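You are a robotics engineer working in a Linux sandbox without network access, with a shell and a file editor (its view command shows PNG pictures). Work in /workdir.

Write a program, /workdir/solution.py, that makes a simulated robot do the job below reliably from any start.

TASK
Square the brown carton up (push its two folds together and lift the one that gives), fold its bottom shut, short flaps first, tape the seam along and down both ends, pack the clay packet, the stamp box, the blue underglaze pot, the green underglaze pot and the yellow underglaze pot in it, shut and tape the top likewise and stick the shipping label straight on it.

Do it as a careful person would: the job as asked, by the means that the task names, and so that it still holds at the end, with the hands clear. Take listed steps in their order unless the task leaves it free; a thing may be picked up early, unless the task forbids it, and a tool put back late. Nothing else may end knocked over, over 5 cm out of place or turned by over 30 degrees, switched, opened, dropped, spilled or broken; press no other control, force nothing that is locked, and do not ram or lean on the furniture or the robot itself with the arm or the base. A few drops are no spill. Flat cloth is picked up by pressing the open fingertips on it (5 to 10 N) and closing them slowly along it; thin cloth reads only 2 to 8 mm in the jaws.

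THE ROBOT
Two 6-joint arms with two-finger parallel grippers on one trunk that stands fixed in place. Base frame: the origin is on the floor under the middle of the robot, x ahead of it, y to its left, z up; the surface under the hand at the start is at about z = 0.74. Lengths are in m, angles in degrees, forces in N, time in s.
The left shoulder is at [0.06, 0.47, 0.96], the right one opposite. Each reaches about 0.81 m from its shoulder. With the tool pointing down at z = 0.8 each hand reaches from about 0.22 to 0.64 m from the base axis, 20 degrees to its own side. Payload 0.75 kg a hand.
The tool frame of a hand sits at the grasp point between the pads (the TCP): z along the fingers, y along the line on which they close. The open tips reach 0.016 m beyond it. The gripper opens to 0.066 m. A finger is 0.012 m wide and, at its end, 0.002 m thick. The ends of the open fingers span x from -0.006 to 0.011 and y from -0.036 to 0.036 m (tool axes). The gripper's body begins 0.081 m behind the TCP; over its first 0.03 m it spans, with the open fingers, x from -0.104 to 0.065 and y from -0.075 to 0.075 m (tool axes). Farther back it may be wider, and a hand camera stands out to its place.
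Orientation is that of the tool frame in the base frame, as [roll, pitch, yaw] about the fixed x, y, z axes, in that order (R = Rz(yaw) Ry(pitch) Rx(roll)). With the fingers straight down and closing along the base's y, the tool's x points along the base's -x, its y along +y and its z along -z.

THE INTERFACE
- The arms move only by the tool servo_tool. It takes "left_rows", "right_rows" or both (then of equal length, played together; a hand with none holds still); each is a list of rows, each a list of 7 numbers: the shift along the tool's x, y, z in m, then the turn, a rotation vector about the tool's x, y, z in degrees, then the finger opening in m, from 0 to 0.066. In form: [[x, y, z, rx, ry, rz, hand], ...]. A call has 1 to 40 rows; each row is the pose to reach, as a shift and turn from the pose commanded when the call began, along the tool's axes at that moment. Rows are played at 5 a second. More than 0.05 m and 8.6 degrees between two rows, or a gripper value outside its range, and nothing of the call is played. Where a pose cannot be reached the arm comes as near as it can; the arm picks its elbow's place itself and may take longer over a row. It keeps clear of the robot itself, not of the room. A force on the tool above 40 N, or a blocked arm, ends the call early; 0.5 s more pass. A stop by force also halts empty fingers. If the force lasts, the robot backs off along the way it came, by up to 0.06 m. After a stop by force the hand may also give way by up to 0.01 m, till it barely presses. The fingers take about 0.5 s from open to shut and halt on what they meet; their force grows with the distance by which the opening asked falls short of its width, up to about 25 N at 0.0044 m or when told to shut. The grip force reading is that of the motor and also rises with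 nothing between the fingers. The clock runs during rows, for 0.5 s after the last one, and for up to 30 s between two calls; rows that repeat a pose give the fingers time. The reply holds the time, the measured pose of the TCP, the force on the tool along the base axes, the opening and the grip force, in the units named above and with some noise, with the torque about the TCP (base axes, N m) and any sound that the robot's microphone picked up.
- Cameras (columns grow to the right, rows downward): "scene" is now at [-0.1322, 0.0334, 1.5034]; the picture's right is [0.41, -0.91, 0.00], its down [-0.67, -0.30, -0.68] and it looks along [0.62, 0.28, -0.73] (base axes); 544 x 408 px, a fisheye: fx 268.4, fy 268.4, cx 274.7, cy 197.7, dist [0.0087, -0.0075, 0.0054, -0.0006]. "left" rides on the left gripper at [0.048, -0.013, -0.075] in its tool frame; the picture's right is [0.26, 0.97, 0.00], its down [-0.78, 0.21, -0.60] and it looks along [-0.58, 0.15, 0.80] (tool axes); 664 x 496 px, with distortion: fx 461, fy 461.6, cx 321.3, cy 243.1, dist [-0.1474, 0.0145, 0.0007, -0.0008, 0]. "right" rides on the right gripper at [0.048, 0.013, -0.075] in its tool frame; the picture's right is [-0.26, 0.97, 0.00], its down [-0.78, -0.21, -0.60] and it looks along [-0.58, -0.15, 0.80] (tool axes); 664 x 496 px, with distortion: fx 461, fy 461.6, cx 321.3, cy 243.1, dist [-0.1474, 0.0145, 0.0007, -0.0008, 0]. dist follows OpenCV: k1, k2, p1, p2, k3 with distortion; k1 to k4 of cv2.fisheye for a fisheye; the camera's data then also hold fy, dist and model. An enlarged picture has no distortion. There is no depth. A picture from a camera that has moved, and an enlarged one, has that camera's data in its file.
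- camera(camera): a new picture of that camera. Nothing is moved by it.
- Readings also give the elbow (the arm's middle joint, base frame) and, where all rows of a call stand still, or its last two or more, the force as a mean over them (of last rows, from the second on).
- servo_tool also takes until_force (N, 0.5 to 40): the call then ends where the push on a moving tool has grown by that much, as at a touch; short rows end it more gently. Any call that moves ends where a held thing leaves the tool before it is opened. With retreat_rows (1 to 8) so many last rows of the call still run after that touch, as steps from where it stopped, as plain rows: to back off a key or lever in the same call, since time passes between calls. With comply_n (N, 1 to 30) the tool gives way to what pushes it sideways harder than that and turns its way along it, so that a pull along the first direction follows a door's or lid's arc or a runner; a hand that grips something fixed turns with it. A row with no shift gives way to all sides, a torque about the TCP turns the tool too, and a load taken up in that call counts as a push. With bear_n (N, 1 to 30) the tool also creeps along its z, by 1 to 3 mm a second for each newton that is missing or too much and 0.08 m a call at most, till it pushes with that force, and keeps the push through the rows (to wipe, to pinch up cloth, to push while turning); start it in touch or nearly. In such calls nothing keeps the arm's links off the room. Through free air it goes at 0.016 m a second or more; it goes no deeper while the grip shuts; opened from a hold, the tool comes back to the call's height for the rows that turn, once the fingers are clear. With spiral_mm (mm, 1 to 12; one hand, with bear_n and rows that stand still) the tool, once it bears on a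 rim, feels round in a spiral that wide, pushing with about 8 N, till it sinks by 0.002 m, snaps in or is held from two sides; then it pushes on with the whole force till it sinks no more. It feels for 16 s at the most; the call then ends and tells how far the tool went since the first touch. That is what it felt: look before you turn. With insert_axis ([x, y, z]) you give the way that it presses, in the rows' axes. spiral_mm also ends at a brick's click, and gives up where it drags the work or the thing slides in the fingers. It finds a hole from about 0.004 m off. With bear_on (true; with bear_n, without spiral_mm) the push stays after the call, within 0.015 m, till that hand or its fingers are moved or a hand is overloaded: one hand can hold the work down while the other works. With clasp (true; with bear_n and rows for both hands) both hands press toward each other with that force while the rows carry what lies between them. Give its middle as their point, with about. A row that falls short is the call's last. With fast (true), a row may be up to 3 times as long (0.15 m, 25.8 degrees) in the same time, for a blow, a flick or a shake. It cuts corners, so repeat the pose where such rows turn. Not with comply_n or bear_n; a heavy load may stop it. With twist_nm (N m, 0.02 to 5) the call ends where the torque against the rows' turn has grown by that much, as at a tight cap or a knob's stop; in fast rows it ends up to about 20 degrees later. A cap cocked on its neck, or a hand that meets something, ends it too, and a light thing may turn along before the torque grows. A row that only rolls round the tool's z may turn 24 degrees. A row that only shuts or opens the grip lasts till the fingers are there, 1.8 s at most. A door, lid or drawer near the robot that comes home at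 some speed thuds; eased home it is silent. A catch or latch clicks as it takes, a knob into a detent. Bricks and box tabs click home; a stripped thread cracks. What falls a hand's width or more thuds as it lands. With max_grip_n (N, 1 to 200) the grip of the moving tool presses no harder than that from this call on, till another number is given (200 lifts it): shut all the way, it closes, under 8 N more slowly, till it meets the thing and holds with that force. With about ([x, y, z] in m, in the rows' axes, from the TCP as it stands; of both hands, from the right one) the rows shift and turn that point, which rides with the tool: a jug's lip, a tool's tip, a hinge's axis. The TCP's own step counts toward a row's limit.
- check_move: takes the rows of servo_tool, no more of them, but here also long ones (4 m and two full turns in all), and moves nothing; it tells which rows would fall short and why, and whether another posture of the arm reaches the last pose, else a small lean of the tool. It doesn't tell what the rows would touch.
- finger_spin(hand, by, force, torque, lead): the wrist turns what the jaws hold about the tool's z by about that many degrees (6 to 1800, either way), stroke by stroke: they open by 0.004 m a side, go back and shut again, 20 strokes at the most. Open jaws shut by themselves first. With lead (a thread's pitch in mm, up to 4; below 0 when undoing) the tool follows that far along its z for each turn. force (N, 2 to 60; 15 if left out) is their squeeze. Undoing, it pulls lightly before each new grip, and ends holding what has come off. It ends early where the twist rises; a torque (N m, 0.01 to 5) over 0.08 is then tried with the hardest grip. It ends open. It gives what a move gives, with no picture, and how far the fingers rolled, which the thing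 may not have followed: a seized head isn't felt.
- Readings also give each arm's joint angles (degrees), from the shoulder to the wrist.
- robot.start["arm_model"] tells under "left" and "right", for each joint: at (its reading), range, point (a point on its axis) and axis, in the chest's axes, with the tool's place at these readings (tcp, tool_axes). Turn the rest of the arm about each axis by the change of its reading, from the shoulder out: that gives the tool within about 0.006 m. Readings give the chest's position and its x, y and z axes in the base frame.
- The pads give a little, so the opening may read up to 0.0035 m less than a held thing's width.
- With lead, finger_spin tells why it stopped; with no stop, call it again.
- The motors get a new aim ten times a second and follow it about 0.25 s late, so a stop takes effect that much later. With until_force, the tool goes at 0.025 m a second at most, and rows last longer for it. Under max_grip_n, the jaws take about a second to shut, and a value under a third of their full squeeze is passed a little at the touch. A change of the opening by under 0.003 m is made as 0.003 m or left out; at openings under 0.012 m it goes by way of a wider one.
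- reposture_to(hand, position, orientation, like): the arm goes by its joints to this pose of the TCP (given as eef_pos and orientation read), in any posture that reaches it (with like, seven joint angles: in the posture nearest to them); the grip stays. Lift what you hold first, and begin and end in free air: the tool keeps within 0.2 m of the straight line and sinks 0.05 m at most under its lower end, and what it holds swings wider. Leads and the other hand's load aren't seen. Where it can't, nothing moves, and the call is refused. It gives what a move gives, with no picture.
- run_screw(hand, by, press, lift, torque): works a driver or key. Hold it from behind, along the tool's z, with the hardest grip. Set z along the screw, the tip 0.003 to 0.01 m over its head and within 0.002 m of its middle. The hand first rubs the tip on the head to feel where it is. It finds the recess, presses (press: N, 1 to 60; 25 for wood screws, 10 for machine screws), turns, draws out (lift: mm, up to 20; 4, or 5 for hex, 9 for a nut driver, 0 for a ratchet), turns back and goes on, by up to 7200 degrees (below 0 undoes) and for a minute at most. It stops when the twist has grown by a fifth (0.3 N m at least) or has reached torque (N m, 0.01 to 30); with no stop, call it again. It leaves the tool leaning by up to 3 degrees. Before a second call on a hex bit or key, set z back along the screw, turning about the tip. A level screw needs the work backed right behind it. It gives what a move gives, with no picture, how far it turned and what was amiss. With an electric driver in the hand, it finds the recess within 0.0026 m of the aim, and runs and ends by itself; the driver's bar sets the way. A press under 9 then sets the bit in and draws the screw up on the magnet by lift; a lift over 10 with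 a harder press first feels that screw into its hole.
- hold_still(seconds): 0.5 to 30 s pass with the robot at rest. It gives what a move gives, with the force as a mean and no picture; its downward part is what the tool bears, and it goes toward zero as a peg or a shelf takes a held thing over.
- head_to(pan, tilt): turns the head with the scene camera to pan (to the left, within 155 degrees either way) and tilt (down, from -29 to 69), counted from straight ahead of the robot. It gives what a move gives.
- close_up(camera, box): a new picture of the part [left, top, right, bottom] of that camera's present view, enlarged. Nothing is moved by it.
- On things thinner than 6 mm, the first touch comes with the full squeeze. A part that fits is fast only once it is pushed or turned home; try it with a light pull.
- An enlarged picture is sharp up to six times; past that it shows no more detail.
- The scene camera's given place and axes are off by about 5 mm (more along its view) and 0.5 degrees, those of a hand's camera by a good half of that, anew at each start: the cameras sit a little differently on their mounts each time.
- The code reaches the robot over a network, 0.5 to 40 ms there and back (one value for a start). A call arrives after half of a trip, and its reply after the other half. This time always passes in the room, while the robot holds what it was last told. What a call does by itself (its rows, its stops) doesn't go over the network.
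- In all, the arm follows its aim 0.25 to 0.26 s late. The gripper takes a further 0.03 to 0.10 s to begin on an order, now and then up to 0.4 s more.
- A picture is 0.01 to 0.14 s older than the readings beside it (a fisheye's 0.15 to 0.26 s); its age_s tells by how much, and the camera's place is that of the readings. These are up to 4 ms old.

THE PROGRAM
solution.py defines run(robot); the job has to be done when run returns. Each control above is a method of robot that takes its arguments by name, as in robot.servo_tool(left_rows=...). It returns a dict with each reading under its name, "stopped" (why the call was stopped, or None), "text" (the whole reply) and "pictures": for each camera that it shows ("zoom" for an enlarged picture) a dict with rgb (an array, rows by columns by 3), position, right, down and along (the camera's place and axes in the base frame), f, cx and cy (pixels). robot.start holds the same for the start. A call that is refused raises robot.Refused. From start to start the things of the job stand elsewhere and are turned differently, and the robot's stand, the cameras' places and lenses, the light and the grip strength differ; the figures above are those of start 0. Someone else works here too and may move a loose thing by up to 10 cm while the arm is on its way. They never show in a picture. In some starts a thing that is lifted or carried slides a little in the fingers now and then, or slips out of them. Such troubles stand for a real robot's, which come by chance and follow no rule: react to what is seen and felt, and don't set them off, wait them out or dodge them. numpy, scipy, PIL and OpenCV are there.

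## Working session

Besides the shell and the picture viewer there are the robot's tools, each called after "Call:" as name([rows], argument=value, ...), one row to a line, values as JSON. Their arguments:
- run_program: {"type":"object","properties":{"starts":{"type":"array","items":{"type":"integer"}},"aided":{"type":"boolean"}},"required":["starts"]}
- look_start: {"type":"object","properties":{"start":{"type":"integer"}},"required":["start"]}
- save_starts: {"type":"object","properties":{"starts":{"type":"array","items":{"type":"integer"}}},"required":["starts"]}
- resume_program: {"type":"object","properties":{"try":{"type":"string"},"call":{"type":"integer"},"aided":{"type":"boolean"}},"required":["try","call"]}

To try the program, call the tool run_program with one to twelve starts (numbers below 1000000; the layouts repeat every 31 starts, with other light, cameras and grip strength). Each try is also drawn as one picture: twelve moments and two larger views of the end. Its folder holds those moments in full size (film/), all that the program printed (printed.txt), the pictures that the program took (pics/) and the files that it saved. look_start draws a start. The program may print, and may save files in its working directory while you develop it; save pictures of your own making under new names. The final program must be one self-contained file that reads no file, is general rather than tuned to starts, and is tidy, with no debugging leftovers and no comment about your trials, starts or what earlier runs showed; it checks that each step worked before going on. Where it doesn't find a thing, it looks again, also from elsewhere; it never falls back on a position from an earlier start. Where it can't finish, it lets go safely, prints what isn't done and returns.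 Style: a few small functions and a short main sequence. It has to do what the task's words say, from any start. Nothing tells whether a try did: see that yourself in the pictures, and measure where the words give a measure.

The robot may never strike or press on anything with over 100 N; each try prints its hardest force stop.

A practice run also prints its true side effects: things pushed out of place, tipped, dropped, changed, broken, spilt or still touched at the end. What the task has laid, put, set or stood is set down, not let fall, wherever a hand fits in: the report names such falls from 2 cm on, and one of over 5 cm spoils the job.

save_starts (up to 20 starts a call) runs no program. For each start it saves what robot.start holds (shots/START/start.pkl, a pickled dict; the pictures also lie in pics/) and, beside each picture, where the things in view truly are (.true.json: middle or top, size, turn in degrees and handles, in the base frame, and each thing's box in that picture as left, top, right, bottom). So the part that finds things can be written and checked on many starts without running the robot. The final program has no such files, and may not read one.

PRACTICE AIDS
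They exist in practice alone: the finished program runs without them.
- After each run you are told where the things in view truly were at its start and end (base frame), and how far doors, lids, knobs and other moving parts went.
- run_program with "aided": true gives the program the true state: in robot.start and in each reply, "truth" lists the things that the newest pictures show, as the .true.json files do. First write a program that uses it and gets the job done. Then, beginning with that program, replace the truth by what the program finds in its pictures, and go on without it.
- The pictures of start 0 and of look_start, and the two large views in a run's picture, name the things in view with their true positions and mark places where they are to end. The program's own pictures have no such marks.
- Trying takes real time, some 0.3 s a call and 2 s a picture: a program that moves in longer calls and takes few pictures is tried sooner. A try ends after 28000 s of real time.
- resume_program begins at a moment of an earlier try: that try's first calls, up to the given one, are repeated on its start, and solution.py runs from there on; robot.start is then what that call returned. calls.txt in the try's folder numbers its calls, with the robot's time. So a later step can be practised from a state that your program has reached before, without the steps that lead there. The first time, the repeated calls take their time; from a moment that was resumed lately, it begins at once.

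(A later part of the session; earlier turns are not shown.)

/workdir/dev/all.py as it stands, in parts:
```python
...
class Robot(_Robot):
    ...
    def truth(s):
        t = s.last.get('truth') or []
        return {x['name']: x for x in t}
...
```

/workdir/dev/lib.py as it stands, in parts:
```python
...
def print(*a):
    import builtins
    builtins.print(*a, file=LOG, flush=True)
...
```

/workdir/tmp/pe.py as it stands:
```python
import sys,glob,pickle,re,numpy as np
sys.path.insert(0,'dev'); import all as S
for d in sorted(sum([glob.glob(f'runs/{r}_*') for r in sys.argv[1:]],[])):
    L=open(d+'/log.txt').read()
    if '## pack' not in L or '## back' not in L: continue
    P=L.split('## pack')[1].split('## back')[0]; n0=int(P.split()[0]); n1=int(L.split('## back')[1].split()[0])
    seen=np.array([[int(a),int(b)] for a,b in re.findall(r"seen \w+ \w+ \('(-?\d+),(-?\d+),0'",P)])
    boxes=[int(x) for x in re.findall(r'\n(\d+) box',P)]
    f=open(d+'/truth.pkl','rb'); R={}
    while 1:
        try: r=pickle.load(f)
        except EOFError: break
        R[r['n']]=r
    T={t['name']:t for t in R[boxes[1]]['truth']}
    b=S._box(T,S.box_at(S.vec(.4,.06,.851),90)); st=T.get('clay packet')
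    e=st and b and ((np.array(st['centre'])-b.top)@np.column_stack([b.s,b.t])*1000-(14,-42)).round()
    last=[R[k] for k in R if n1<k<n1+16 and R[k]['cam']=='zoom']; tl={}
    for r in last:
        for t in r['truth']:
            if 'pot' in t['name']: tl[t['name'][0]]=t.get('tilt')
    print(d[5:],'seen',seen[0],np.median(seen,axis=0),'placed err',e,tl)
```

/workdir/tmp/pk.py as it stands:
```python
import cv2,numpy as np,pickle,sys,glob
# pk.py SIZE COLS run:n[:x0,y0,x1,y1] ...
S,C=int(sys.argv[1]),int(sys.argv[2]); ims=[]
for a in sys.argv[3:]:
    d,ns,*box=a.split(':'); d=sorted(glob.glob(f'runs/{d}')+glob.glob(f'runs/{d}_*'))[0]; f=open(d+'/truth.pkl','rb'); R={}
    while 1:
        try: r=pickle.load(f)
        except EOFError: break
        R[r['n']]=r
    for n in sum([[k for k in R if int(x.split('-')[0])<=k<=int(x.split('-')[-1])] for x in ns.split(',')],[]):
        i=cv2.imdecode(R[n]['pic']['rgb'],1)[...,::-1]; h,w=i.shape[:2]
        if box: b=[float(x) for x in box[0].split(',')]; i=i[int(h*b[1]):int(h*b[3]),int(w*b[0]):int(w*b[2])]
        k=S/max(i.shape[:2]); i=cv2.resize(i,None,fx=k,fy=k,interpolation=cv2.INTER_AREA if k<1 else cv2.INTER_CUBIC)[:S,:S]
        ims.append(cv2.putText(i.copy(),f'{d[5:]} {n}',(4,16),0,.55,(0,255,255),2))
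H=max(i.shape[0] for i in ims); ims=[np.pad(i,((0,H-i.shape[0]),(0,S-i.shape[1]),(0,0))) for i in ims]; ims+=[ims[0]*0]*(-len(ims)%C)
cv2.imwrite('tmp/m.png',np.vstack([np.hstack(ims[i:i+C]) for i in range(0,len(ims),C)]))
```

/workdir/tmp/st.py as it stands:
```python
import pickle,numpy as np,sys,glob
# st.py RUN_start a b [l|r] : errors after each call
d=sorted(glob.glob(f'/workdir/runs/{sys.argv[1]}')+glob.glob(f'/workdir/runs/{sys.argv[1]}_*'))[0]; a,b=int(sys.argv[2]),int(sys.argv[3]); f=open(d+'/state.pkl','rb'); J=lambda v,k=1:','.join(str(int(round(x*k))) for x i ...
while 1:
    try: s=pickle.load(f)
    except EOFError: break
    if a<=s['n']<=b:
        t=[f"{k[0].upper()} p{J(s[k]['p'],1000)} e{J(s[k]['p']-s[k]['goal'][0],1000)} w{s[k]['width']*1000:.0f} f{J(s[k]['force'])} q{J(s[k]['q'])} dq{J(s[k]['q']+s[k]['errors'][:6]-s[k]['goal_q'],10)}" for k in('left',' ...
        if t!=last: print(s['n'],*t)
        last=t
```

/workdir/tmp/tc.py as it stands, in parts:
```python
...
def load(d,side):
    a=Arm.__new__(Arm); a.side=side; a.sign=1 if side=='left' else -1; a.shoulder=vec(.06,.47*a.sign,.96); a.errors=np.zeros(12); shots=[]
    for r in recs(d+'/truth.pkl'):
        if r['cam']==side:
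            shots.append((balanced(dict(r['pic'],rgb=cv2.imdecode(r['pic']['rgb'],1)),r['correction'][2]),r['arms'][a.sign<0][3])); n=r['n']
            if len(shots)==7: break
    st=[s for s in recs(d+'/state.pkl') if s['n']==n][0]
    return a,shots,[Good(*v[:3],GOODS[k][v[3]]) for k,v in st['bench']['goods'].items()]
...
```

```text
truly, at the end (base frame, m): brown carton middle [0.434, -0.04, 0.797], turned -41.0 degrees; yellow underglaze pot middle [0.372, -0.093, 0.766], turned 117.0 degrees; shipping label middle [0.406, -0.082, 0.855], turned -131.0 degrees; middle mould piece middle [0.435, 0.563, 0.779], turned -98.0 degrees; middle mould piece middle [0.5, 0.478, 0.779], turned -85.0 degrees; red wedge middle [0.425, 0.686, 0.797], turned -90.0 degrees; red tape gun middle [0.493, -0.489, 0.769], turned 12.0 degrees; pressure block middle [0.545, 0.565, 0.775], turned -86.0 degrees; brown carton back top flap middle [0.364, -0.132, 0.853], turned to 90.3 degrees (shut 90.0, open 0.0); brown carton right top flap middle [0.442, -0.149, 0.849], turned to 90.8 degrees (shut 90.0, open 0.0); brown carton back wall middle [0.339, -0.161, 0.797], turned to 92.6 degrees (shut 90.0, open 0.0); slip funnel middle [0.425, 0.737, 0.769], turned -90.0 degrees; brown carton right wall middle [0.472, -0.173, 0.797], turned to 87.4 degrees (shut 90.0, open 0.0)
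truly, parts that move: brown carton left wall turns from 90 (shut) to 0 (open) degrees: 2 at the start, 2 to 135 on the way, 87.4 at the end; brown carton left bottom flap turns from 90 (shut) to 0 (open) degrees: 0 at the start, -1.4 to 154.1 on the way, 89.7 at the end; brown carton front bottom flap turns from 90 (shut) to 0 (open) degrees: 0 at the start, -31.7 to 90.5 on the way, 90 at the end; brown carton back wall turns from 90 (shut) to 0 (open) degrees: 178 at the start, 45 to 178 on the way, 92.6 at the end; brown carton back bottom flap turns from 90 (shut) to 0 (open) degrees: 0 at the start, -32.8 to 90.5 on the way, 90 at the end; brown carton left top flap turns from 90 (shut) to 0 (open) degrees: 0 at the start, -84.7 to 156.4 on the way, 94.3 at the end; brown carton front top flap turns from 90 (shut) to 0 (open) degrees: 0 at the start, -122.4 to 90.4 on the way, 90.4 at the end; brown carton back top flap turns from 90 (shut) to 0 (open) degrees: 0 at the start, -31.1 to 90.6 on the way, 90.3 at the end

start 100: the program ran to its end; ended at 1102 s after 550 calls; force stops 0; side effects: none; picture: runs/134_start100/film.png
truly, at the start (base frame, m): brown carton middle [0.389, -0.074, 0.742], turned -76.0 degrees; clay packet middle [0.452, 0.282, 0.759], turned 64.0 degrees; brown carton inside top [0.341, -0.086, 0.818], turned -76.0 degrees; stamp box middle [0.468, 0.152, 0.756], turned 127.0 degrees; blue underglaze pot middle [0.366, 0.25, 0.763], turned 90.0 degrees; green underglaze pot middle [0.338, 0.159, 0.763], turned 139.0 degrees; yellow underglaze pot middle [0.324, 0.318, 0.763], turned -26.0 degrees; shipping label middle [0.59, 0.271, 0.815], turned -68.0 degrees; brown carton left wall middle [0.381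, -0.04, 0.748], turned to 2.0 degrees (shut 90.0, open 0.0); brown carton left bottom flap middle [0.294, -0.061, 0.748], turned to 0.0 degrees (shut 90.0, open 0.0); brown carton front bottom flap middle [0.298, -0.096, 0.742], turned to 0.0 degrees (shut 90.0, open 0.0); brown carton left top flap middle [0.468, -0.019, 0.748], turned to 0.0 degrees (shut 90.0, open 0.0); brown carton front top flap middle [0.48, -0.052, 0.742], turned to 0.0 degrees (shut 90.0, open 0.0); brown carton back wall middle [0.424, -0.22, 0.751], turned to 178.0 degrees (shut 90.0, open 0.0); brown carton back bottom flap middle [0.333, -0.242, 0.751], turned to 0.0 degrees (shut 90.0, open 0.0); brown carton back top flap middle [0.516, -0.198, 0.751], turned to 0.0 degrees (shut 90.0, open 0.0)
truly, at the end (base frame, m): brown carton middle [0.44, -0.04, 0.797], turned -38.0 degrees; yellow underglaze pot middle [0.383, -0.091, 0.766], turned 28.0 degrees; shipping label middle [0.416, -0.084, 0.855], turned -128.0 degrees; middle mould piece middle [0.5, 0.579, 0.779], turned -85.0 degrees; red tape gun middle [0.498, -0.426, 0.769], turned -8.0 degrees; middle mould piece middle [0.435, 0.664, 0.779], turned -98.0 degrees; brown carton back top flap middle [0.373, -0.134, 0.853], turned to 90.1 degrees (shut 90.0, open 0.0); brown carton back wall middle [0.349, -0.164, 0.797], turned to 92.4 degrees (shut 90.0, open 0.0); brown carton right top flap middle [0.451, -0.149, 0.849], turned to 90.9 degrees (shut 90.0, open 0.0); pressure block middle [0.545, 0.665, 0.775], turned -86.0 degrees; red wedge middle [0.425, 0.786, 0.797], turned -90.0 degrees; brown carton right wall middle [0.482, -0.172, 0.797], turned to 87.6 degrees (shut 90.0, open 0.0)
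truly, parts that move: brown carton left wall turns from 90 (shut) to 0 (open) degrees: 2 at the start, 2 to 135 on the way, 87.6 at the end; brown carton left bottom flap turns from 90 (shut) to 0 (open) degrees: 0 at the start, -1.4 to 154 on the way, 89.7 at the end; brown carton front bottom flap turns from 90 (shut) to 0 (open) degrees: 0 at the start, -29.2 to 90.6 on the way, 90 at the end; brown carton left top flap turns from 90 (shut) to 0 (open) degrees: 0 at the start, -84.3 to 155.7 on the way, 93.8 at the end; brown carton front top flap turns from 90 (shut) to 0 (open) degrees: 0 at the start, -122.8 to 90.4 on the way, 90.4 at the end; brown carton back wall turns from 90 (shut) to 0 (open) degrees: 178 at the start, 45 to 178 on the way, 92.4 at the end; brown carton back bottom flap turns from 90 (shut) to 0 (open) degrees: 0 at the start, -30.2 to 90.5 on the way, 90 at the end; brown carton back top flap turns from 90 (shut) to 0 (open) degrees: 0 at the start, -29.9 to 90.5 on the way, 90.1 at the end

start 101: the program ran to its end; ended at 1118 s after 551 calls; force stops 0; side effects: none; picture: runs/134_start101/film.png
truly, at the start (base frame, m): brown carton middle [0.425, -0.153, 0.742], turned -90.0 degrees; clay packet middle [0.395, 0.248, 0.759], turned 107.0 degrees; brown carton inside top [0.375, -0.153, 0.818], turned -90.0 degrees; stamp box middle [0.462, 0.027, 0.756], turned 105.0 degrees; blue underglaze pot middle [0.387, 0.128, 0.763], turned -87.0 degrees; green underglaze pot middle [0.322, 0.17, 0.763], turned 30.0 degrees; yellow underglaze pot middle [0.499, 0.186, 0.763], turned -138.0 degrees; shipping label middle [0.585, 0.092, 0.815], turned -90.0 degrees; brown carton left bottom flap middle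 [0.335, -0.118, 0.748], turned to 0.0 degrees (shut 90.0, open 0.0); brown carton front bottom flap middle [0.331, -0.153, 0.742], turned to 0.0 degrees (shut 90.0, open 0.0); brown carton left wall middle [0.425, -0.118, 0.748], turned to 2.0 degrees (shut 90.0, open 0.0); label feeder middle [0.611, 0.092, 0.777], turned -90.0 degrees; brown carton left top flap middle [0.515, -0.118, 0.748], turned to 0.0 degrees (shut 90.0, open 0.0); brown carton back bottom flap middle [0.331, -0.303, 0.751], turned to 0.0 degrees (shut 90.0, open 0.0); brown carton front top flap middle [0.519, -0.153, 0.742], turned to 0.0 degrees (shut 90.0, open 0.0); brown carton back wall middle [0.425, -0.303, 0.751], turned to 178.0 degrees (shut 90.0, open 0.0)
truly, at the end (base frame, m): brown carton middle [0.437, -0.039, 0.797], turned -42.0 degrees; yellow underglaze pot middle [0.379, -0.08, 0.768], turned -90.0 degrees; shipping label middle [0.416, -0.078, 0.855], turned -132.0 degrees; middle mould piece middle [0.435, 0.563, 0.779], turned -98.0 degrees; middle mould piece middle [0.5, 0.478, 0.779], turned -85.0 degrees; red wedge middle [0.425, 0.686, 0.797], turned -90.0 degrees; red tape gun middle [0.479, -0.538, 0.769], turned 10.0 degrees; pressure block middle [0.545, 0.565, 0.775], turned -86.0 degrees; brown carton back top flap middle [0.363, -0.128, 0.853], turned to 90.3 degrees (shut 90.0, open 0.0); brown carton right top flap middle [0.441, -0.147, 0.848], turned to 91.1 degrees (shut 90.0, open 0.0); slip funnel middle [0.425, 0.737, 0.769], turned -90.0 degrees; brown carton back wall middle [0.338, -0.156, 0.797], turned to 92.0 degrees (shut 90.0, open 0.0); brown carton right wall middle [0.471, -0.172, 0.797], turned to 88.0 degrees (shut 90.0, open 0.0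)
truly, parts that move: brown carton left bottom flap turns from 90 (shut) to 0 (open) degrees: 0 at the start, -3.4 to 154 on the way, 89.7 at the end; brown carton front bottom flap turns from 90 (shut) to 0 (open) degrees: 0 at the start, -33.3 to 90.7 on the way, 90 at the end; brown carton left wall turns from 90 (shut) to 0 (open) degrees: 2 at the start, 2 to 135 on the way, 88 at the end; brown carton left top flap turns from 90 (shut) to 0 (open) degrees: 0 at the start, -85.4 to 156.2 on the way, 93.7 at the end; brown carton back bottom flap turns from 90 (shut) to 0 (open) degrees: 0 at the start, -33.4 to 90.6 on the way, 90 at the end; brown carton front top flap turns from 90 (shut) to 0 (open) degrees: 0 at the start, -121.7 to 90.5 on the way, 90.4 at the end; brown carton back wall turns from 90 (shut) to 0 (open) degrees: 178 at the start, 45 to 178 on the way, 92 at the end; brown carton back top flap turns from 90 (shut) to 0 (open) degrees: 0 at the start, -33.1 to 90.6 on the way, 90.3 at the end

start 102: the program ran to its end; ended at 1196 s after 583 calls; force stops 0; side effects: none; picture: runs/134_start102/film.png
truly, at the start (base frame, m): brown carton middle [0.363, -0.194, 0.742], turned -86.0 degrees; clay packet middle [0.446, 0.201, 0.759], turned 29.0 degrees; brown carton inside top [0.314, -0.198, 0.818], turned -86.0 degrees; stamp box middle [0.42, -0.002, 0.756], turned 84.0 degrees; blue underglaze pot middle [0.304, 0.158, 0.763], turned 99.0 degrees; green underglaze pot middle [0.534, -0.096, 0.763], turned 158.0 degrees; yellow underglaze pot middle [0.318, 0.009, 0.763], turned -107.0 degrees; shipping label middle [0.624, 0.099, 0.815], turned -82.0 degrees; brown carton back wall middle [0.374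, -0.344, 0.751], turned to 178.0 degrees (shut 90.0, open 0.0); brown carton back top flap middle [0.467, -0.338, 0.751], turned to 0.0 degrees (shut 90.0, open 0.0); brown carton left wall middle [0.361, -0.159, 0.748], turned to 2.0 degrees (shut 90.0, open 0.0); brown carton front top flap middle [0.457, -0.188, 0.742], turned to 0.0 degrees (shut 90.0, open 0.0); brown carton left top flap middle [0.451, -0.153, 0.748], turned to 0.0 degrees (shut 90.0, open 0.0); brown carton back bottom flap middle [0.28, -0.35, 0.751], turned to 0.0 degrees (shut 90.0, open 0.0); brown carton front bottom flap middle [0.27, -0.201, 0.742], turned to 0.0 degrees (shut 90.0, open 0.0); brown carton left bottom flap middle [0.271, -0.166, 0.748], turned to 0.0 degrees (shut 90.0, open 0.0)
truly, at the end (base frame, m): brown carton middle [0.434, -0.036, 0.797], turned -43.0 degrees; yellow underglaze pot middle [0.376, -0.07, 0.768], turned -69.0 degrees; shipping label middle [0.4, -0.071, 0.855], turned -134.0 degrees; middle mould piece middle [0.435, 0.564, 0.779], turned -98.0 degrees; middle mould piece middle [0.5, 0.479, 0.779], turned -85.0 degrees; red tape gun middle [0.476, -0.522, 0.769], turned 12.0 degrees; red wedge middle [0.425, 0.686, 0.797], turned -90.0 degrees; pressure block middle [0.545, 0.565, 0.775], turned -86.0 degrees; brown carton back top flap middle [0.36, -0.125, 0.853], turned to 90.3 degrees (shut 90.0, open 0.0); brown carton right top flap middle [0.437, -0.146, 0.849], turned to 90.8 degrees (shut 90.0, open 0.0); slip funnel middle [0.425, 0.737, 0.769], turned -90.0 degrees; brown carton back wall middle [0.334, -0.153, 0.797], turned to 92.3 degrees (shut 90.0, open 0.0)
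truly, parts that move: brown carton back wall turns from 90 (shut) to 0 (open) degrees: 178 at the start, 45 to 178 on the way, 92.3 at the end; brown carton back top flap turns from 90 (shut) to 0 (open) degrees: 0 at the start, -30.9 to 90.5 on the way, 90.3 at the end; brown carton left wall turns from 90 (shut) to 0 (open) degrees: 2 at the start, 2 to 135 on the way, 87.7 at the end; brown carton front top flap turns from 90 (shut) to 0 (open) degrees: 0 at the start, -124.9 to 90.5 on the way, 90.4 at the end; brown carton left top flap turns from 90 (shut) to 0 (open) degrees: 0 at the start, -84.1 to 156 on the way, 93.9 at the end; brown carton back bottom flap turns from 90 (shut) to 0 (open) degrees: 0 at the start, -33.1 to 90.5 on the way, 90.1 at the end; brown carton front bottom flap turns from 90 (shut) to 0 (open) degrees: 0 at the start, -33.9 to 90.6 on the way, 90.1 at the end; brown carton left bottom flap turns from 90 (shut) to 0 (open) degrees: 0 at the start, -2.9 to 153.8 on the way, 89.7 at the end

start 103: the program ran to its end; ended at 1073 s after 543 calls; force stops 0; side effects: none; picture: runs/134_start103/film.png
truly, at the start (base frame, m): brown carton middle [0.422, -0.139, 0.742], turned -128.0 degrees; clay packet middle [0.365, 0.276, 0.759], turned 114.0 degrees; brown carton inside top [0.383, -0.108, 0.818], turned -128.0 degrees; stamp box middle [0.312, 0.163, 0.756], turned 78.0 degrees; blue underglaze pot middle [0.515, 0.28, 0.763], turned 109.0 degrees; green underglaze pot middle [0.315, 0.089, 0.763], turned 162.0 degrees; yellow underglaze pot middle [0.276, 0.25, 0.763], turned 6.0 degrees; shipping label middle [0.546, 0.134, 0.815], turned -116.0 degrees; brown carton front bottom flap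 middle [0.348, -0.081, 0.742], turned to 0.0 degrees (shut 90.0, open 0.0); brown carton left bottom flap middle [0.373, -0.056, 0.748], turned to 0.0 degrees (shut 90.0, open 0.0); brown carton back bottom flap middle [0.256, -0.2, 0.751], turned to 0.0 degrees (shut 90.0, open 0.0); brown carton left wall middle [0.444, -0.111, 0.748], turned to 2.0 degrees (shut 90.0, open 0.0); brown carton back wall middle [0.33, -0.257, 0.751], turned to 178.0 degrees (shut 90.0, open 0.0); brown carton left top flap middle [0.515, -0.166, 0.748], turned to 0.0 degrees (shut 90.0, open 0.0); brown carton front top flap middle [0.496, -0.197, 0.742], turned to 0.0 degrees (shut 90.0, open 0.0); brown carton back top flap middle [0.404, -0.315, 0.751], turned to 0.0 degrees (shut 90.0, open 0.0)
truly, at the end (base frame, m): brown carton middle [0.433, -0.041, 0.797], turned -40.0 degrees; yellow underglaze pot middle [0.375, -0.089, 0.766], turned 62.0 degrees; shipping label middle [0.403, -0.082, 0.855], turned -131.0 degrees; middle mould piece middle [0.45, 0.529, 0.779], turned -85.0 degrees; middle mould piece middle [0.385, 0.614, 0.779], turned -98.0 degrees; red tape gun middle [0.453, -0.509, 0.769], turned -21.0 degrees; pressure block middle [0.495, 0.615, 0.775], turned -86.0 degrees; red wedge middle [0.375, 0.736, 0.797], turned -90.0 degrees; brown carton back top flap middle [0.362, -0.133, 0.853], turned to 90.3 degrees (shut 90.0, open 0.0); brown carton right top flap middle [0.441, -0.15, 0.848], turned to 91.1 degrees (shut 90.0, open 0.0); brown carton back wall middle [0.338, -0.162, 0.797], turned to 92.1 degrees (shut 90.0, open 0.0); brown carton right wall middle [0.471, -0.174, 0.797], turned to 87.9 degrees (shut 90.0, open 0.0)
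truly, parts that move: brown carton front bottom flap turns from 90 (shut) to 0 (open) degrees: 0 at the start, -30 to 90.7 on the way, 90 at the end; brown carton left bottom flap turns from 90 (shut) to 0 (open) degrees: 0 at the start, -1.4 to 154.2 on the way, 89.7 at the end; brown carton back bottom flap turns from 90 (shut) to 0 (open) degrees: 0 at the start, -34.3 to 90.6 on the way, 90 at the end; brown carton left wall turns from 90 (shut) to 0 (open) degrees: 2 at the start, 2 to 135 on the way, 87.9 at the end; brown carton back wall turns from 90 (shut) to 0 (open) degrees: 178 at the start, 45 to 178 on the way, 92.1 at the end; brown carton left top flap turns from 90 (shut) to 0 (open) degrees: 0 at the start, -85.7 to 155.9 on the way, 93.9 at the end; brown carton front top flap turns from 90 (shut) to 0 (open) degrees: 0 at the start, -117.9 to 90.5 on the way, 90.4 at the end; brown carton back top flap turns from 90 (shut) to 0 (open) degrees: 0 at the start, -30.8 to 90.6 on the way, 90.3 at the end

start 104: the program ran to its end; ended at 1102 s after 539 calls; force stops 0; side effects: none; picture: runs/134_start104/film.png
truly, at the start (base frame, m): brown carton middle [0.428, -0.102, 0.742], turned -63.0 degrees; clay packet middle [0.41, 0.199, 0.759], turned -79.0 degrees; brown carton inside top [0.384, -0.125, 0.818], turned -63.0 degrees; stamp box middle [0.604, 0.063, 0.756], turned -74.0 degrees; blue underglaze pot middle [0.321, 0.207, 0.763], turned -107.0 degrees; green underglaze pot middle [0.281, 0.053, 0.763], turned -88.0 degrees; yellow underglaze pot middle [0.401, 0.116, 0.763], turned 140.0 degrees; shipping label middle [0.539, 0.187, 0.815], turned -85.0 degrees; brown carton left bottom flap middle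 [0.332, -0.112, 0.748], turned to 0.0 degrees (shut 90.0, open 0.0); brown carton front bottom flap middle [0.345, -0.145, 0.742], turned to 0.0 degrees (shut 90.0, open 0.0); brown carton left wall middle [0.412, -0.071, 0.748], turned to 2.0 degrees (shut 90.0, open 0.0); brown carton left top flap middle [0.492, -0.029, 0.748], turned to 0.0 degrees (shut 90.0, open 0.0); brown carton back bottom flap middle [0.414, -0.278, 0.751], turned to 0.0 degrees (shut 90.0, open 0.0); brown carton front top flap middle [0.512, -0.059, 0.742], turned to 0.0 degrees (shut 90.0, open 0.0); brown carton back wall middle [0.497, -0.235, 0.751], turned to 178.0 degrees (shut 90.0, open 0.0); label feeder middle [0.564, 0.19, 0.777], turned -85.0 degrees
truly, at the end (base frame, m): brown carton middle [0.432, -0.045, 0.797], turned -40.0 degrees; yellow underglaze pot middle [0.373, -0.09, 0.768], turned -172.0 degrees; shipping label middle [0.406, -0.087, 0.855], turned -131.0 degrees; middle mould piece middle [0.435, 0.563, 0.779], turned -98.0 degrees; middle mould piece middle [0.5, 0.478, 0.779], turned -85.0 degrees; red wedge middle [0.425, 0.686, 0.797], turned -90.0 degrees; red tape gun middle [0.498, -0.55, 0.769], turned 0.0 degrees; pressure block middle [0.545, 0.565, 0.775], turned -86.0 degrees; brown carton back top flap middle [0.362, -0.137, 0.853], turned to 90.3 degrees (shut 90.0, open 0.0); brown carton back wall middle [0.337, -0.166, 0.797], turned to 92.2 degrees (shut 90.0, open 0.0); brown carton right top flap middle [0.44, -0.154, 0.848], turned to 91.0 degrees (shut 90.0, open 0.0); slip funnel middle [0.425, 0.737, 0.769], turned -90.0 degrees; brown carton right wall middle [0.47, -0.177, 0.797], turned to 87.8 degrees (shut 90.0, open 0.0)
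truly, parts that move: brown carton left bottom flap turns from 90 (shut) to 0 (open) degrees: 0 at the start, -3 to 156.4 on the way, 89.7 at the end; brown carton front bottom flap turns from 90 (shut) to 0 (open) degrees: 0 at the start, -31.6 to 90.7 on the way, 90 at the end; brown carton left wall turns from 90 (shut) to 0 (open) degrees: 2 at the start, 2 to 135 on the way, 87.8 at the end; brown carton left top flap turns from 90 (shut) to 0 (open) degrees: 0 at the start, -84.3 to 156.1 on the way, 94.1 at the end; brown carton back bottom flap turns from 90 (shut) to 0 (open) degrees: 0 at the start, -33.5 to 90.6 on the way, 90 at the end; brown carton front top flap turns from 90 (shut) to 0 (open) degrees: 0 at the start, -118.3 to 90.5 on the way, 90.4 at the end; brown carton back wall turns from 90 (shut) to 0 (open) degrees: 178 at the start, 45 to 178 on the way, 92.2 at the end; brown carton back top flap turns from 90 (shut) to 0 (open) degrees: 0 at the start, -32.8 to 90.6 on the way, 90.3 at the end
```

```bash
cd /workdir && python3 dev/s.py 134 | sed 's/#[a-z0-9]*:[0-9]* //g'; python3 tmp/pe.py 134; sed -n '/## pack/,$p' runs/134_start93/log.txt | cut -c1-190 | sed 's/persist>//'; cat dev/p5_items.py
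```

```text
134_start100 c35/35 c35/35 f f t38 !137 overfold>gets_through r the held thing left the to; o99 t92 bbb b bb g [True] b w20,20,20,19 b (0.004) bbbb bbbbb bb b bb g [True] b w19,19,19,19 bb stuck -4,28 0.8 0.84; 
134_start101 c33/35 c35/35 !59 lift>gets_through l the held thing left the to; f f t35 o96 t92 bbb b bb g [True] b w16,15,15,15 b (0.001) bbbb bbbbb bb b bb g [True] b w16,16,15,15 bb stuck -8,40 -0.0 0.64; 
134_start102 c35/35 c33/33 f f t36 o88 o100 t92 bbbb b bb g [True] b w16,17,16,16 b (-0.007) bbbb bbbbbb bb b bb g [True] b w17,18,17,17 bb stuck 6,28 -0.8 0.84; 
134_start103 c34/34 c35/35 f f t34 o95 t92 bbb b bb g [True] b w24,23,23,22 b (0.004) bbbb bbbbb bb b bb g [True] b w21,21,21,21 bb stuck 1,27 -0.8 0.71; 
134_start104 c28/33 c30/35 f f t37 o94 t92 bbb b bb g [True] b w16,15,15,15 b (-0.0) bbbb bbbbb bb b bb g [True] b w13,14,14,13 bb stuck -4,27 -0.0 0.84; 
134_start93 c30/35 c34/35 !94 lift>gets_through l the force on the tool chan; off L p595,135,787 e0,0,0 r0,0,0 f6,-4,-1 w66 |; f f t34 o93 t91 bbb b bb g [True] b w17,16,16,16 b (0.004) bbbbbb bbbbbb FAILURE the green pot does not go into the carton [main, 2312, persist, 2151, pack_all, 2017, pack, 2009]; 
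134_start94 c30/31 c30/30 f f t37 o94 t91 bbb b bb g [True] b w19,18,18,17 b (-0.001) bbbb bbbbb bb b bb g [True] b w18,19,19,18 bb stuck 0,28 -0.4 0.8; 
134_start95 c29/35 c23/35 f f t34 o96 t90 bbb b bb g [True] b w18,18,18,17 b (0.004) bbbb bbbbb bb b bb g [True] b w17,18,17,16 bb stuck 1,25 0.4 0.84; 
134_start96 c34/34 c35/35 f f t34 o94 t92 bbb b bb g [True] b w21,20,19,19 b (0.002) bbbb b !354 lift>gets_through l the held thing left the to; bbbb bb b bb g [True] b w18,17,17,17 bb stuck 1,25 -0.8 0.84; 
134_start97 c32/35 c34/34 f f t36 o100 t92 bbb b bb g [True] b w21,21,20,20 b (0.001) bbbb bbbbb bb b bb g [True] b w19,19,19,12 bb stuck 0,32 0.8 0.69; 
134_start98 c33/33 c34/34 f f t38 o97 t92 bbb b bb g [True] b w19,18,17,17 b (0.013) bbbb bbbbb bb b bb g [True] b w14,15,15,14 bb stuck -2,25 -0.4 0.84; 
134_start99 c30/34 c32/35 f f t38 o96 t89 bbb b bb g [True] b w19,19,19,18 b (0.003) bbbb bbbbb bb b bb g [True] b w18,17,17,17 bb stuck -2,27 0.4 0.74; 
134_start100 seen [-3  3] [-3.  4.] placed err [-1.  3.] {'b': 10, 'g': 6, 'y': 0}
134_start101 seen [-1  1] [1. 1.] placed err [5. 4.] {'b': 0, 'g': 6, 'y': 6}
134_start102 seen [10 -3] [10. -3.] placed err [ 3. 11.] {'b': 0, 'g': 0, 'y': 7}
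134_start103 seen [-2  2] [-2.  2.] placed err [-1.  3.] {'b': 0, 'g': 7, 'y': 0}
134_start104 seen [-1  1] [1. 1.] placed err [2. 8.] {'b': 13, 'g': 7, 'y': 6}
134_start94 seen [-1  1] [-1.  1.] placed err [-1.  7.] {'b': 0, 'g': 6, 'y': 0}
134_start95 seen [-5 -1] [-5.  1.] placed err [-0.  7.] {'b': 8, 'g': 39, 'y': 0}
134_start96 seen [-10   3] [-9.5  5.5] placed err [-4.  2.] {'b': 0, 'g': 7, 'y': 7}
134_start97 seen [-1  0] [0. 1.] placed err [1. 2.] {'b': 10, 'g': 7, 'y': 0}
134_start98 seen [-11   2] [-11.   4.] placed err [4. 1.] {'b': 13, 'g': 7, 'y': 7}
134_start99 seen [-4 -1] [-2.  1.] placed err [ 2. -1.] {'b': 0, 'g': 7, 'y': 0}
## pack 348
   seen clay packet ('-6,3,0', -2, np.float64(0.55), 0.038)
   grip 0.0519
   score 0.119 -73,-52,-9,-51
358 box 428,95,851 89 skew 3 err 3,2 0,1 -73,-52,-9,-51 bb=90 bt=-9 fb=90 ft=-77 rb=92 rt=-50
   in L p435,56,802 e-1,-1,1 r0,0,0 f0,0,-1 w52 q48,53,56,-1,70,47 |
   down L p436,56,781 e0,0,2 r0,0,0 f-1,0,1 w52 q48,55,56,-1,68,47 |
   seen stamp box ('-23,19,0', 2, np.float64(0.48), 0.032)
   seen stamp box ('-23,17,0', 1, np.float64(0.5), 0.032)
   seen stamp box ('-4,1,0', -4, np.float64(0.51), 0.032)
   grip 0.0488
   score 0.113 -73,-52,-8,-49
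381 box 429,94,851 88 skew 3 err 2,3 0,1 -73,-52,-8,-49 bb=90 bt=-9 fb=90 ft=-77 rb=90 rt=-49
   in L p444,146,798 e0,0,-3 r0,0,-1 f5,-7,-3 w49 q40,42,78,0,59,38 |
   down L p447,148,785 e3,2,6 r0,-1,-1 f0,0,8 w49 q40,43,79,-1,57,38 |
   seen blue pot ('-6,3,0', 0, np.float64(0.71), 0.046)
   grip 0.039
   score 0.103 -72,-52,-8,-50
396 box 429,94,851 88 skew 4 err 2,2 0,1 -72,-52,-8,-50 bb=90 bt=-9 fb=90 ft=-77 rb=90 rt=-49
   in L p473,124,805 e-2,1,-3 r0,1,0 f-8,6,1 w39 q40,48,64,0,68,39 |
   down L p474,123,787 e0,0,1 r0,0,0 f0,-1,4 w39 q40,50,64,0,65,39 |
   seen green pot ('-5,4,0', 0, np.float64(0.71), 0.046)
   grip 0.039
   score 0.098 -74,-51,-7,-49
411 box 428,95,851 88 skew 4 err 2,2 0,1 -74,-51,-7,-49 bb=90 bt=-9 fb=90 ft=-77 rb=90 rt=-49
   in L p451,61,824 e-4,-11,16 r-1,-1,-1 f-8,5,11 w39 q46,52,53,0,73,44 |
   score 0.063 -71,-51,-6,-48
   score 0.056 -90,-51,-6,-49
   score 0.054 -72,-51,-6,-52
415 box 427,95,851 87 skew 4 err 1,3 -1,2 -71,-51,-6,-48 bb=90 fb=90 ft=-77 lb=90 rb=90 rt=-49
   in L p451,56,823 e-6,-13,15 r-1,-1,-1 f-9,4,11 w39 q47,53,52,0,73,44 |
   score 0.061 -73,-50,-7,-49
   score 0.066 -112,-50,-7,-49
   score 0.054 -73,-50,-6,-51
420 box 428,94,851 88 skew 3 err 2,2 0,0 -112,-50,-7,-49 bb=90 fb=90 ft=-77 lb=90 rb=90 rt=-49
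   in L p448,61,824 e-4,-12,16 r-2,-1,-1 f-8,5,11 w39 q47,51,55,0,72,43 |
FAILURE the green pot does not go into the carton [('main', 2312), ('persist', 2151), ('pack_all', 2017), ('pack', 2009)]


# ---------------------------------------------------------------- the goods

CARRY_HEIGHT, PARKED = TABLE + 0.14, 0.345

# The way of each just over the carton's floor (along the seam, across it); it pushes the one before to the end wall.
# The flat goods lie at the ends, so that the short flaps have room to fold in.
PACKING = {'clay packet': [(-0.042, 0.014)],
           'stamp box': [(0.028, 0.016), (-0.028, 0.016), (0.05, 0.016)],
           'blue pot': [(-0.018, 0.016), (0.035, 0.016), (0.025, 0.049)],
           'green pot': [(-0.024, 0.008), (-0.035, 0.016), (-0.027, 0.032)],
           'yellow pot': [(0.018, 0)]}

# Points on the outside of the open hand (tool axes): the fingers, the rail and the two cameras.
HAND_POINTS = np.array([(x, y * side, z) for side in (1, -1) for x, y, z in (
    (0, 0.036, 0.016), (0, 0.046, -0.012), (0, 0.056, -0.04), (0.02, 0.075, -0.07), (-0.02, 0.075, -0.07), (0.065, 0.025, -0.063), (-0.104, 0.025, -0.096))])

# How a hand takes one of the goods: its closing line turned from the good's width, its lean about that line, and its roll.
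Grasp = namedtuple('Grasp', 'arm twist lean roll')


def grasp_way(grasp, good, grip=None):
    toward = azimuth(good.p - grasp.arm.shoulder)
    closing = heading(toward + 90 + wrap(good.yaw + grasp.twist - toward - 90, 180))
    R = rot(closing, grasp.lean) @ rot(np.cross(Z, closing), grasp.roll) @ frame(-Z, closing)
    return Way(level(good.p, TABLE + good.kind.grasp), R, grip)


def within_reach(arm, way):
    return arm.reaches(way) and arm.reaches(way._replace(p=level(way.p, CARRY_HEIGHT)))


def choose_grasp(bench, name, arms):
    """The most upright grasp that is within reach and keeps clear of the neighbours."""
    good, blocks, pot = bench.goods[name], bench.blocks(name), is_round(bench.goods[name].kind)

    def awkwardness(g):
        return abs(g.lean) + 3 * abs(g.roll) + (0 if pot else 1.5 * abs(g.twist)) + 35 * arms.index(g.arm)

    options = product(arms, range(-90, 90, 15) if pot else range(-16, 17, 8), range(-40, 41, 5), [0] if pot else range(-16, 17, 4))
    best, lowest = None, np.inf
    for grasp in sorted(map(Grasp._make, options), key=awkwardness):
        if awkwardness(grasp) > lowest:
            break
        way = grasp_way(grasp, good)
        if within_reach(grasp.arm, way):
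            cost = awkwardness(grasp) + 3000 * max(0, 0.012 - clearance(way.p + HAND_POINTS @ way.R.T, blocks)) + 2 * abs(way.R[0, 1])
            if cost < lowest:
                best, lowest = grasp, cost
    if best is None:
        raise Failure(f'the {name} is out of reach')
    return best


def travel(bot, arm, way, height):
    """Up to that height, and on it to over way."""
    if arm.goal.p[2] < height - 0.005:
        bot.fly({arm: arm.touch(level(arm.goal.p, height) + arm.goal.R @ Z * TIP, arm.goal.R)})
    bot.swing({arm: way._replace(p=level(way.p, height))})


def holds(arm, kind):
    return -0.008 < arm.width - kind.width < 0.005


def look_closely(bot, arm, way, name, good, height):
    travel(bot, arm, way, height)
    bot.fly({arm: Way(way.p - way.R @ vec(-0.012, 0, 0.04) + Z * abs(way.R[2, 0]) * 0.03)})
    seen = fit_good(bot.picture(arm), GOODS[name], [good], 0.02, good.kind)
    log('   seen', name, seen and (mm(seen.p - good.p), round(seen.yaw - good.yaw), round(seen.score, 2), seen.kind.height))
    return seen


def lift(bot, arm, way, kind, height):
    """Close the jaws at way. True if they come up with a thing of that kind."""
    bot.fly({arm: way._replace(p=way.p - way.R @ Z * 0.04)}, 0.1)
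    if not bot.gets_through({arm: way}, 0.06, until_force=22) or norm(arm.p - way.p) > 0.012:
        log('   off', arm)
        return False
    arm.trim(0.5)
    bot.move({arm: [Way(grip=0)] * 6}, max_grip_n=18)
    log('   grip', arm.width)
    if not holds(arm, kind):
        return False
    arm.hold(kind.weight, ZERO, ZERO)
    drawn = way.p - way.R @ Z * 0.04
    bot.move({arm: [Way(drawn), Way(level(drawn, height))]}, 0.12)
    return holds(arm, kind)


def let_go(bot, arm, opening, height):
    arm.hold(0, ZERO, ZERO)
    bot.move({arm: [Way(grip=opening)] * 3}, max_grip_n=200)
    bot.fly({arm: arm.touch(level(arm.goal.p, height) + arm.goal.R @ Z * TIP, arm.goal.R, None, ZERO)}, 0.12)


def pick(bot, bench, name, arms, height):
    """The grasp, and how far the hand found the good from where the head's camera sees it."""
    for attempt in range(8):
        good, grasp = bench.goods[name], choose_grasp(bench, name, arms)
        arm, way = grasp.arm, grasp_way(grasp, good, OPEN)
        seen = look_closely(bot, arm, way, name, good, height) or (attempt > 1 and good)
        if seen and (seen.kind is not good.kind or norm(seen.p - good.p) > 0.016):
            bench.goods[name] = seen
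        elif seen and lift(bot, arm, Way(level(seen.p, way.p[2]), rot(Z, seen.yaw - good.yaw) @ way.R), good.kind, height):
            return grasp, seen.p - good.p
        else:
            let_go(bot, arm, OPEN, height)
            bot.rest(arm)
            bench.see_good(name)
    raise Failure(f'the {name} cannot be picked up')


def set_down(bot, arm, kind, point, height):
    for _ in range(3):
        if bot.gets_through({arm: Way(point - Z * 0.002)}, 0.04, until_force=14) or arm.p[2] < point[2] + 0.013:
            break
    log('   down', arm)
    let_go(bot, arm, kind.width + 0.008, height)


def look_for_dropped(bot, bench, name):
    for arm in bot.arms:
        if arm.weight:
            bench.goods[name] = bench.goods[name]._replace(p=level(arm.p, TABLE))
            let_go(bot, arm, OPEN, max(arm.p[2], TOP_UP + 0.12))
            bot.rest(arm)
    bench.see_good(name)


def parking_spots(bench):
    """Along the near edge, to the left of where the carton will be handled."""
    for y in (0.54, 0.45, 0.36, 0.63):
        near = max(0.275, bench.near + (0.035 if y < bench.left + 0.04 else -0.08))
        yield from (vec(x, y, TABLE) for x in np.arange(near, bench.near + 0.25, 0.01))


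def handover_spots(bench):
    """Beside the flat carton, the nearest to the left arm first."""
    spots = [vec(x, y, TABLE) for x in np.arange(bench.near + 0.05, 0.56, 0.02) for y in np.arange(-0.14, 0.16, 0.02)]
    flat = Block(bench.flat.p, bench.flat.yaw, 0.38, 0.26, 0.01)
    return sorted((p for p in spots if clearance(p, [flat]) > 0.05), key=lambda p: norm(p - bench.bot.left.shoulder))


def choose_spot(bench, name, grasp, held):
    """A free spot, and the waypoint that stands the good on it."""
    arm, kind, blocks = grasp.arm, bench.goods[name].kind, bench.blocks(name)
    room = np.array([(x * 0.053, y * (kind.length / 2 + 0.015), 0.01) for x, y in product(np.linspace(-1, 1, 7), repeat=2)])
    upright = rot(held[:, 1] * (1, 1, 0), grasp.lean) @ frame(-Z, held[:, 1])
    parking = product((90, -90, 0, 180), parking_spots(bench)) if arm.sign > 0 else []
    nearer = ((azimuth(held[:, 1]) + turn, spot) for spot in handover_spots(bench) for turn in (0, 20, -20, 40, -40))
    for yaw, spot in chain(parking, nearer):
        way = Way(level(spot, TABLE + kind.grasp), rot(Z, yaw - azimuth(held[:, 1])) @ upright)
        if within_reach(arm, way) and clearance(spot + room @ rot(Z, -yaw), blocks) > 0:
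            return Good(spot, yaw, 1, kind), way
    raise Failure(f'there is no room for the {name}')


def shift(bot, bench, name):
    """Carry one of the goods to a parking spot, or with the right hand to where the left one reaches it."""
    grasp, _ = pick(bot, bench, name, bot.arms, CARRY_HEIGHT)
    arm = grasp.arm
    good, way = choose_spot(bench, name, grasp, arm.goal.R)
    travel(bot, arm, way, CARRY_HEIGHT)
    bot.fly({arm: Way(way.p + Z * 0.02)}, 0.1)
    set_down(bot, arm, good.kind, way.p, CARRY_HEIGHT)
    bench.goods[name] = good
    if good.p[1] < PARKED:
        bot.rest(arm)
        bench.see_good(name)


def clear_the_table(bot, bench):
    """Stand the goods aside, the nearest to the left arm first."""
    for _ in range(12):
        waiting = [name for name, good in bench.goods.items() if good.p[1] < PARKED]
        if not waiting:
            return
        name = min(waiting, key=lambda name: norm(bench.goods[name].p - bot.left.shoulder))
        try:
            shift(bot, bench, name)
        except Dropped:
            look_for_dropped(bot, bench, name)
        except Blocked:
            bot.back_off(*bot.arms)
            bench.see_good(name)
    raise Failure('the goods cannot be stood aside')


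def reach_in(bot, path):
    """Lower the left hand's load and take it along path; once more and higher, if it catches. True if it has got in."""
    left = bot.left
    if bot.gets_through({left: Way(path[0] + Z * 0.07)}, 0.12):
        left.trim()
        for up in (0.02, 0.028):
            bot.gets_through({left: [Way(point + Z * up) for point in path]}, 0.05)
            log('   in', left)
            if norm((left.p - path[-1])[:2]) < 0.014:
                break
    return left.p[2] < path[-1][2] + 0.035


def pack(bot, bench, name):
    left, height = bot.left, TOP_UP + 0.12
    bench.see_good(name)
    _, offset = pick(bot, bench, name, [left], height)
    kind = bench.goods[name].kind
    for share in (0.8, 0, 1.4):
        box = bench.see_box(LAID_OUT, -50, free=())
        path = [level(box.top + offset * share + box.t * t + box.s * s, TABLE + 0.01 + kind.grasp) for t, s in PACKING[name]]
        travel(bot, left, Way(path[0], frame(-Z, x=-box.s)), height)
        if reach_in(bot, path):
            set_down(bot, left, kind, path[-1], height)
            del bench.goods[name]
            return
    raise Failure(f'the {name} does not go into the carton')


def pack_all(bot, bench):
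    """The left hand packs, while the right one holds the carton by a flap."""
    for name, _ in product(PACKING, range(4)):
        try:
            if name in bench.goods:
                pack(bot, bench, name)
        except Dropped:
            if clearance(level(bot.left.p, TABLE), [Block(bench.box.top, azimuth(bench.box.t), LENGTH, WIDTH, HEIGHT)]) < -0.01:
                let_go(bot, bot.left, bench.goods.pop(name).kind.width, TOP_UP + 0.12)
            else:
                look_for_dropped(bot, bench, name)
        except Blocked:
            bot.back_off(bot.left)
    if bench.goods:
        raise Failure('the goods keep slipping')
    let_go_of_short_flaps(bot, [bot.right], bench.box, 50)
```

```bash
cd /workdir && python3 tmp/pk.py 500 3 134_start93:381,396,411,415,362-376 ; python3 - <<'E'
import pickle,numpy as np
f=open('/workdir/runs/134_start93/truth.pkl','rb')
while 1:
    try: r=pickle.load(f)
    except EOFError: break
    if r['n']>345: print(r['n'],[(t['name'][:5],[round(x*1000) for x in t['centre']],t['yaw'],t.get('tilt')) for t in r['truth'] if t['name'][:4] in('clay','stam','blue','gree')])
E
python3 tmp/st.py 134_start93 381 388 l
```

```text
349 [('clay ', [359, 539, 759], 89.0, 0), ('stamp', [426, 448, 756], -91.0, 0), ('blue ', [278, 539, 763], 164.0, 0), ('green', [442, 538, 763], 2.0, 0)]
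353 [('clay ', [359, 539, 759], 89.0, 0), ('stamp', [426, 448, 756], -91.0, 0), ('blue ', [278, 539, 763], 164.0, 0), ('green', [442, 538, 763], 2.0, 0)]
358 [('clay ', [362, 539, 960], 89.0, 0), ('stamp', [426, 448, 756], -91.0, 0), ('blue ', [278, 539, 763], 164.0, 0), ('green', [442, 538, 763], 2.0, 0)]
365 [('clay ', [441, 59, 766], 92.0, 7), ('stamp', [426, 448, 756], -91.0, 0), ('blue ', [278, 539, 763], 164.0, 0), ('green', [442, 538, 763], 2.0, 0)]
368 [('clay ', [441, 59, 766], 92.0, 7), ('stamp', [385, 475, 756], -91.0, 0), ('blue ', [278, 539, 763], 164.0, 0), ('green', [442, 538, 763], 2.0, 0)]
372 [('clay ', [441, 59, 766], 92.0, 7), ('stamp', [377, 481, 756], -91.0, 0), ('blue ', [278, 539, 763], 164.0, 0), ('green', [442, 538, 763], 2.0, 0)]
376 [('clay ', [441, 59, 766], 92.0, 7), ('stamp', [377, 481, 756], -91.0, 0), ('blue ', [278, 539, 763], 164.0, 0), ('green', [442, 538, 763], 2.0, 0)]
381 [('clay ', [441, 59, 766], 92.0, 7), ('stamp', [377, 484, 955], -91.0, 0), ('blue ', [278, 539, 763], 164.0, 0), ('green', [442, 538, 763], 2.0, 0)]
388 [('clay ', [445, 29, 767], 92.0, 1), ('stamp', [448, 149, 763], -89.0, 0), ('blue ', [278, 539, 763], 164.0, 0), ('green', [442, 538, 763], 2.0, 0)]
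391 [('clay ', [445, 29, 767], 92.0, 0), ('stamp', [447, 149, 763], -89.0, 0), ('blue ', [278, 539, 763], 164.0, 0), ('green', [442, 538, 763], 2.0, 0)]
396 [('clay ', [445, 29, 766], 92.0, 0), ('stamp', [447, 149, 763], -89.0, 0), ('blue ', [278, 541, 959], 164.0, 0), ('green', [442, 538, 763], 2.0, 0)]
403 [('clay ', [443, 30, 766], 92.0, 0), ('stamp', [449, 176, 763], -89.0, 0), ('blue ', [473, 122, 769], 166.0, 9), ('green', [442, 538, 763], 2.0, 0)]
406 [('clay ', [443, 30, 766], 92.0, 0), ('stamp', [449, 175, 763], -89.0, 0), ('blue ', [473, 122, 769], 166.0, 9), ('green', [442, 538, 763], 2.0, 0)]
411 [('clay ', [443, 30, 766], 92.0, 0), ('stamp', [449, 175, 763], -89.0, 0), ('blue ', [473, 121, 769], 166.0, 9), ('green', [440, 540, 954], 2.0, 0)]
415 [('clay ', [444, 30, 766], 92.0, 1), ('stamp', [449, 175, 763], -89.0, 0), ('blue ', [473, 121, 769], 166.0, 9), ('green', [454, 60, 808], 3.0, 2)]
420 [('clay ', [445, 30, 766], 92.0, 1), ('stamp', [449, 175, 763], -89.0, 0), ('blue ', [473, 121, 769], 166.0, 9), ('green', [454, 56, 808], 3.0, 2)]
381 L p372,484,968 e-2,1,-3 w49 f1,1,-2 q-2,-5,114,0,70,-6 dq-447,-395,572,0,-176,-474
382 L p442,123,966 e-1,0,-5 w49 f-6,6,-2 q43,35,57,-1,88,42 dq3,-47,-141,-4,196,5
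383 L p444,120,852 e1,-3,1 w49 f0,0,1 q43,40,70,-1,70,42 dq22,-11,-86,-3,99,25
384 L p444,146,798 e0,0,-3 w49 f5,-7,-3 q40,42,78,0,59,38 dq-1,-19,-4,3,24,-10
385 L p447,148,785 e3,2,6 w49 f0,0,8 q40,43,79,-1,57,38 dq-4,-9,5,-1,-3,-10
386 L p446,145,785 e2,0,6 w58 f0,-2,9 q40,43,79,0,56,38 dq-2,120,164,1,-293,-10
387 L p445,150,965 e1,4,-6 w58 f0,0,-3 q40,31,64,0,85,38 dq-6,1,10,3,-6,-10
388 L p445,150,965 e1,4,-6 w58 f0,0,-3 q40,31,64,0,85,38 dq564,528,-656,3,132,579
```

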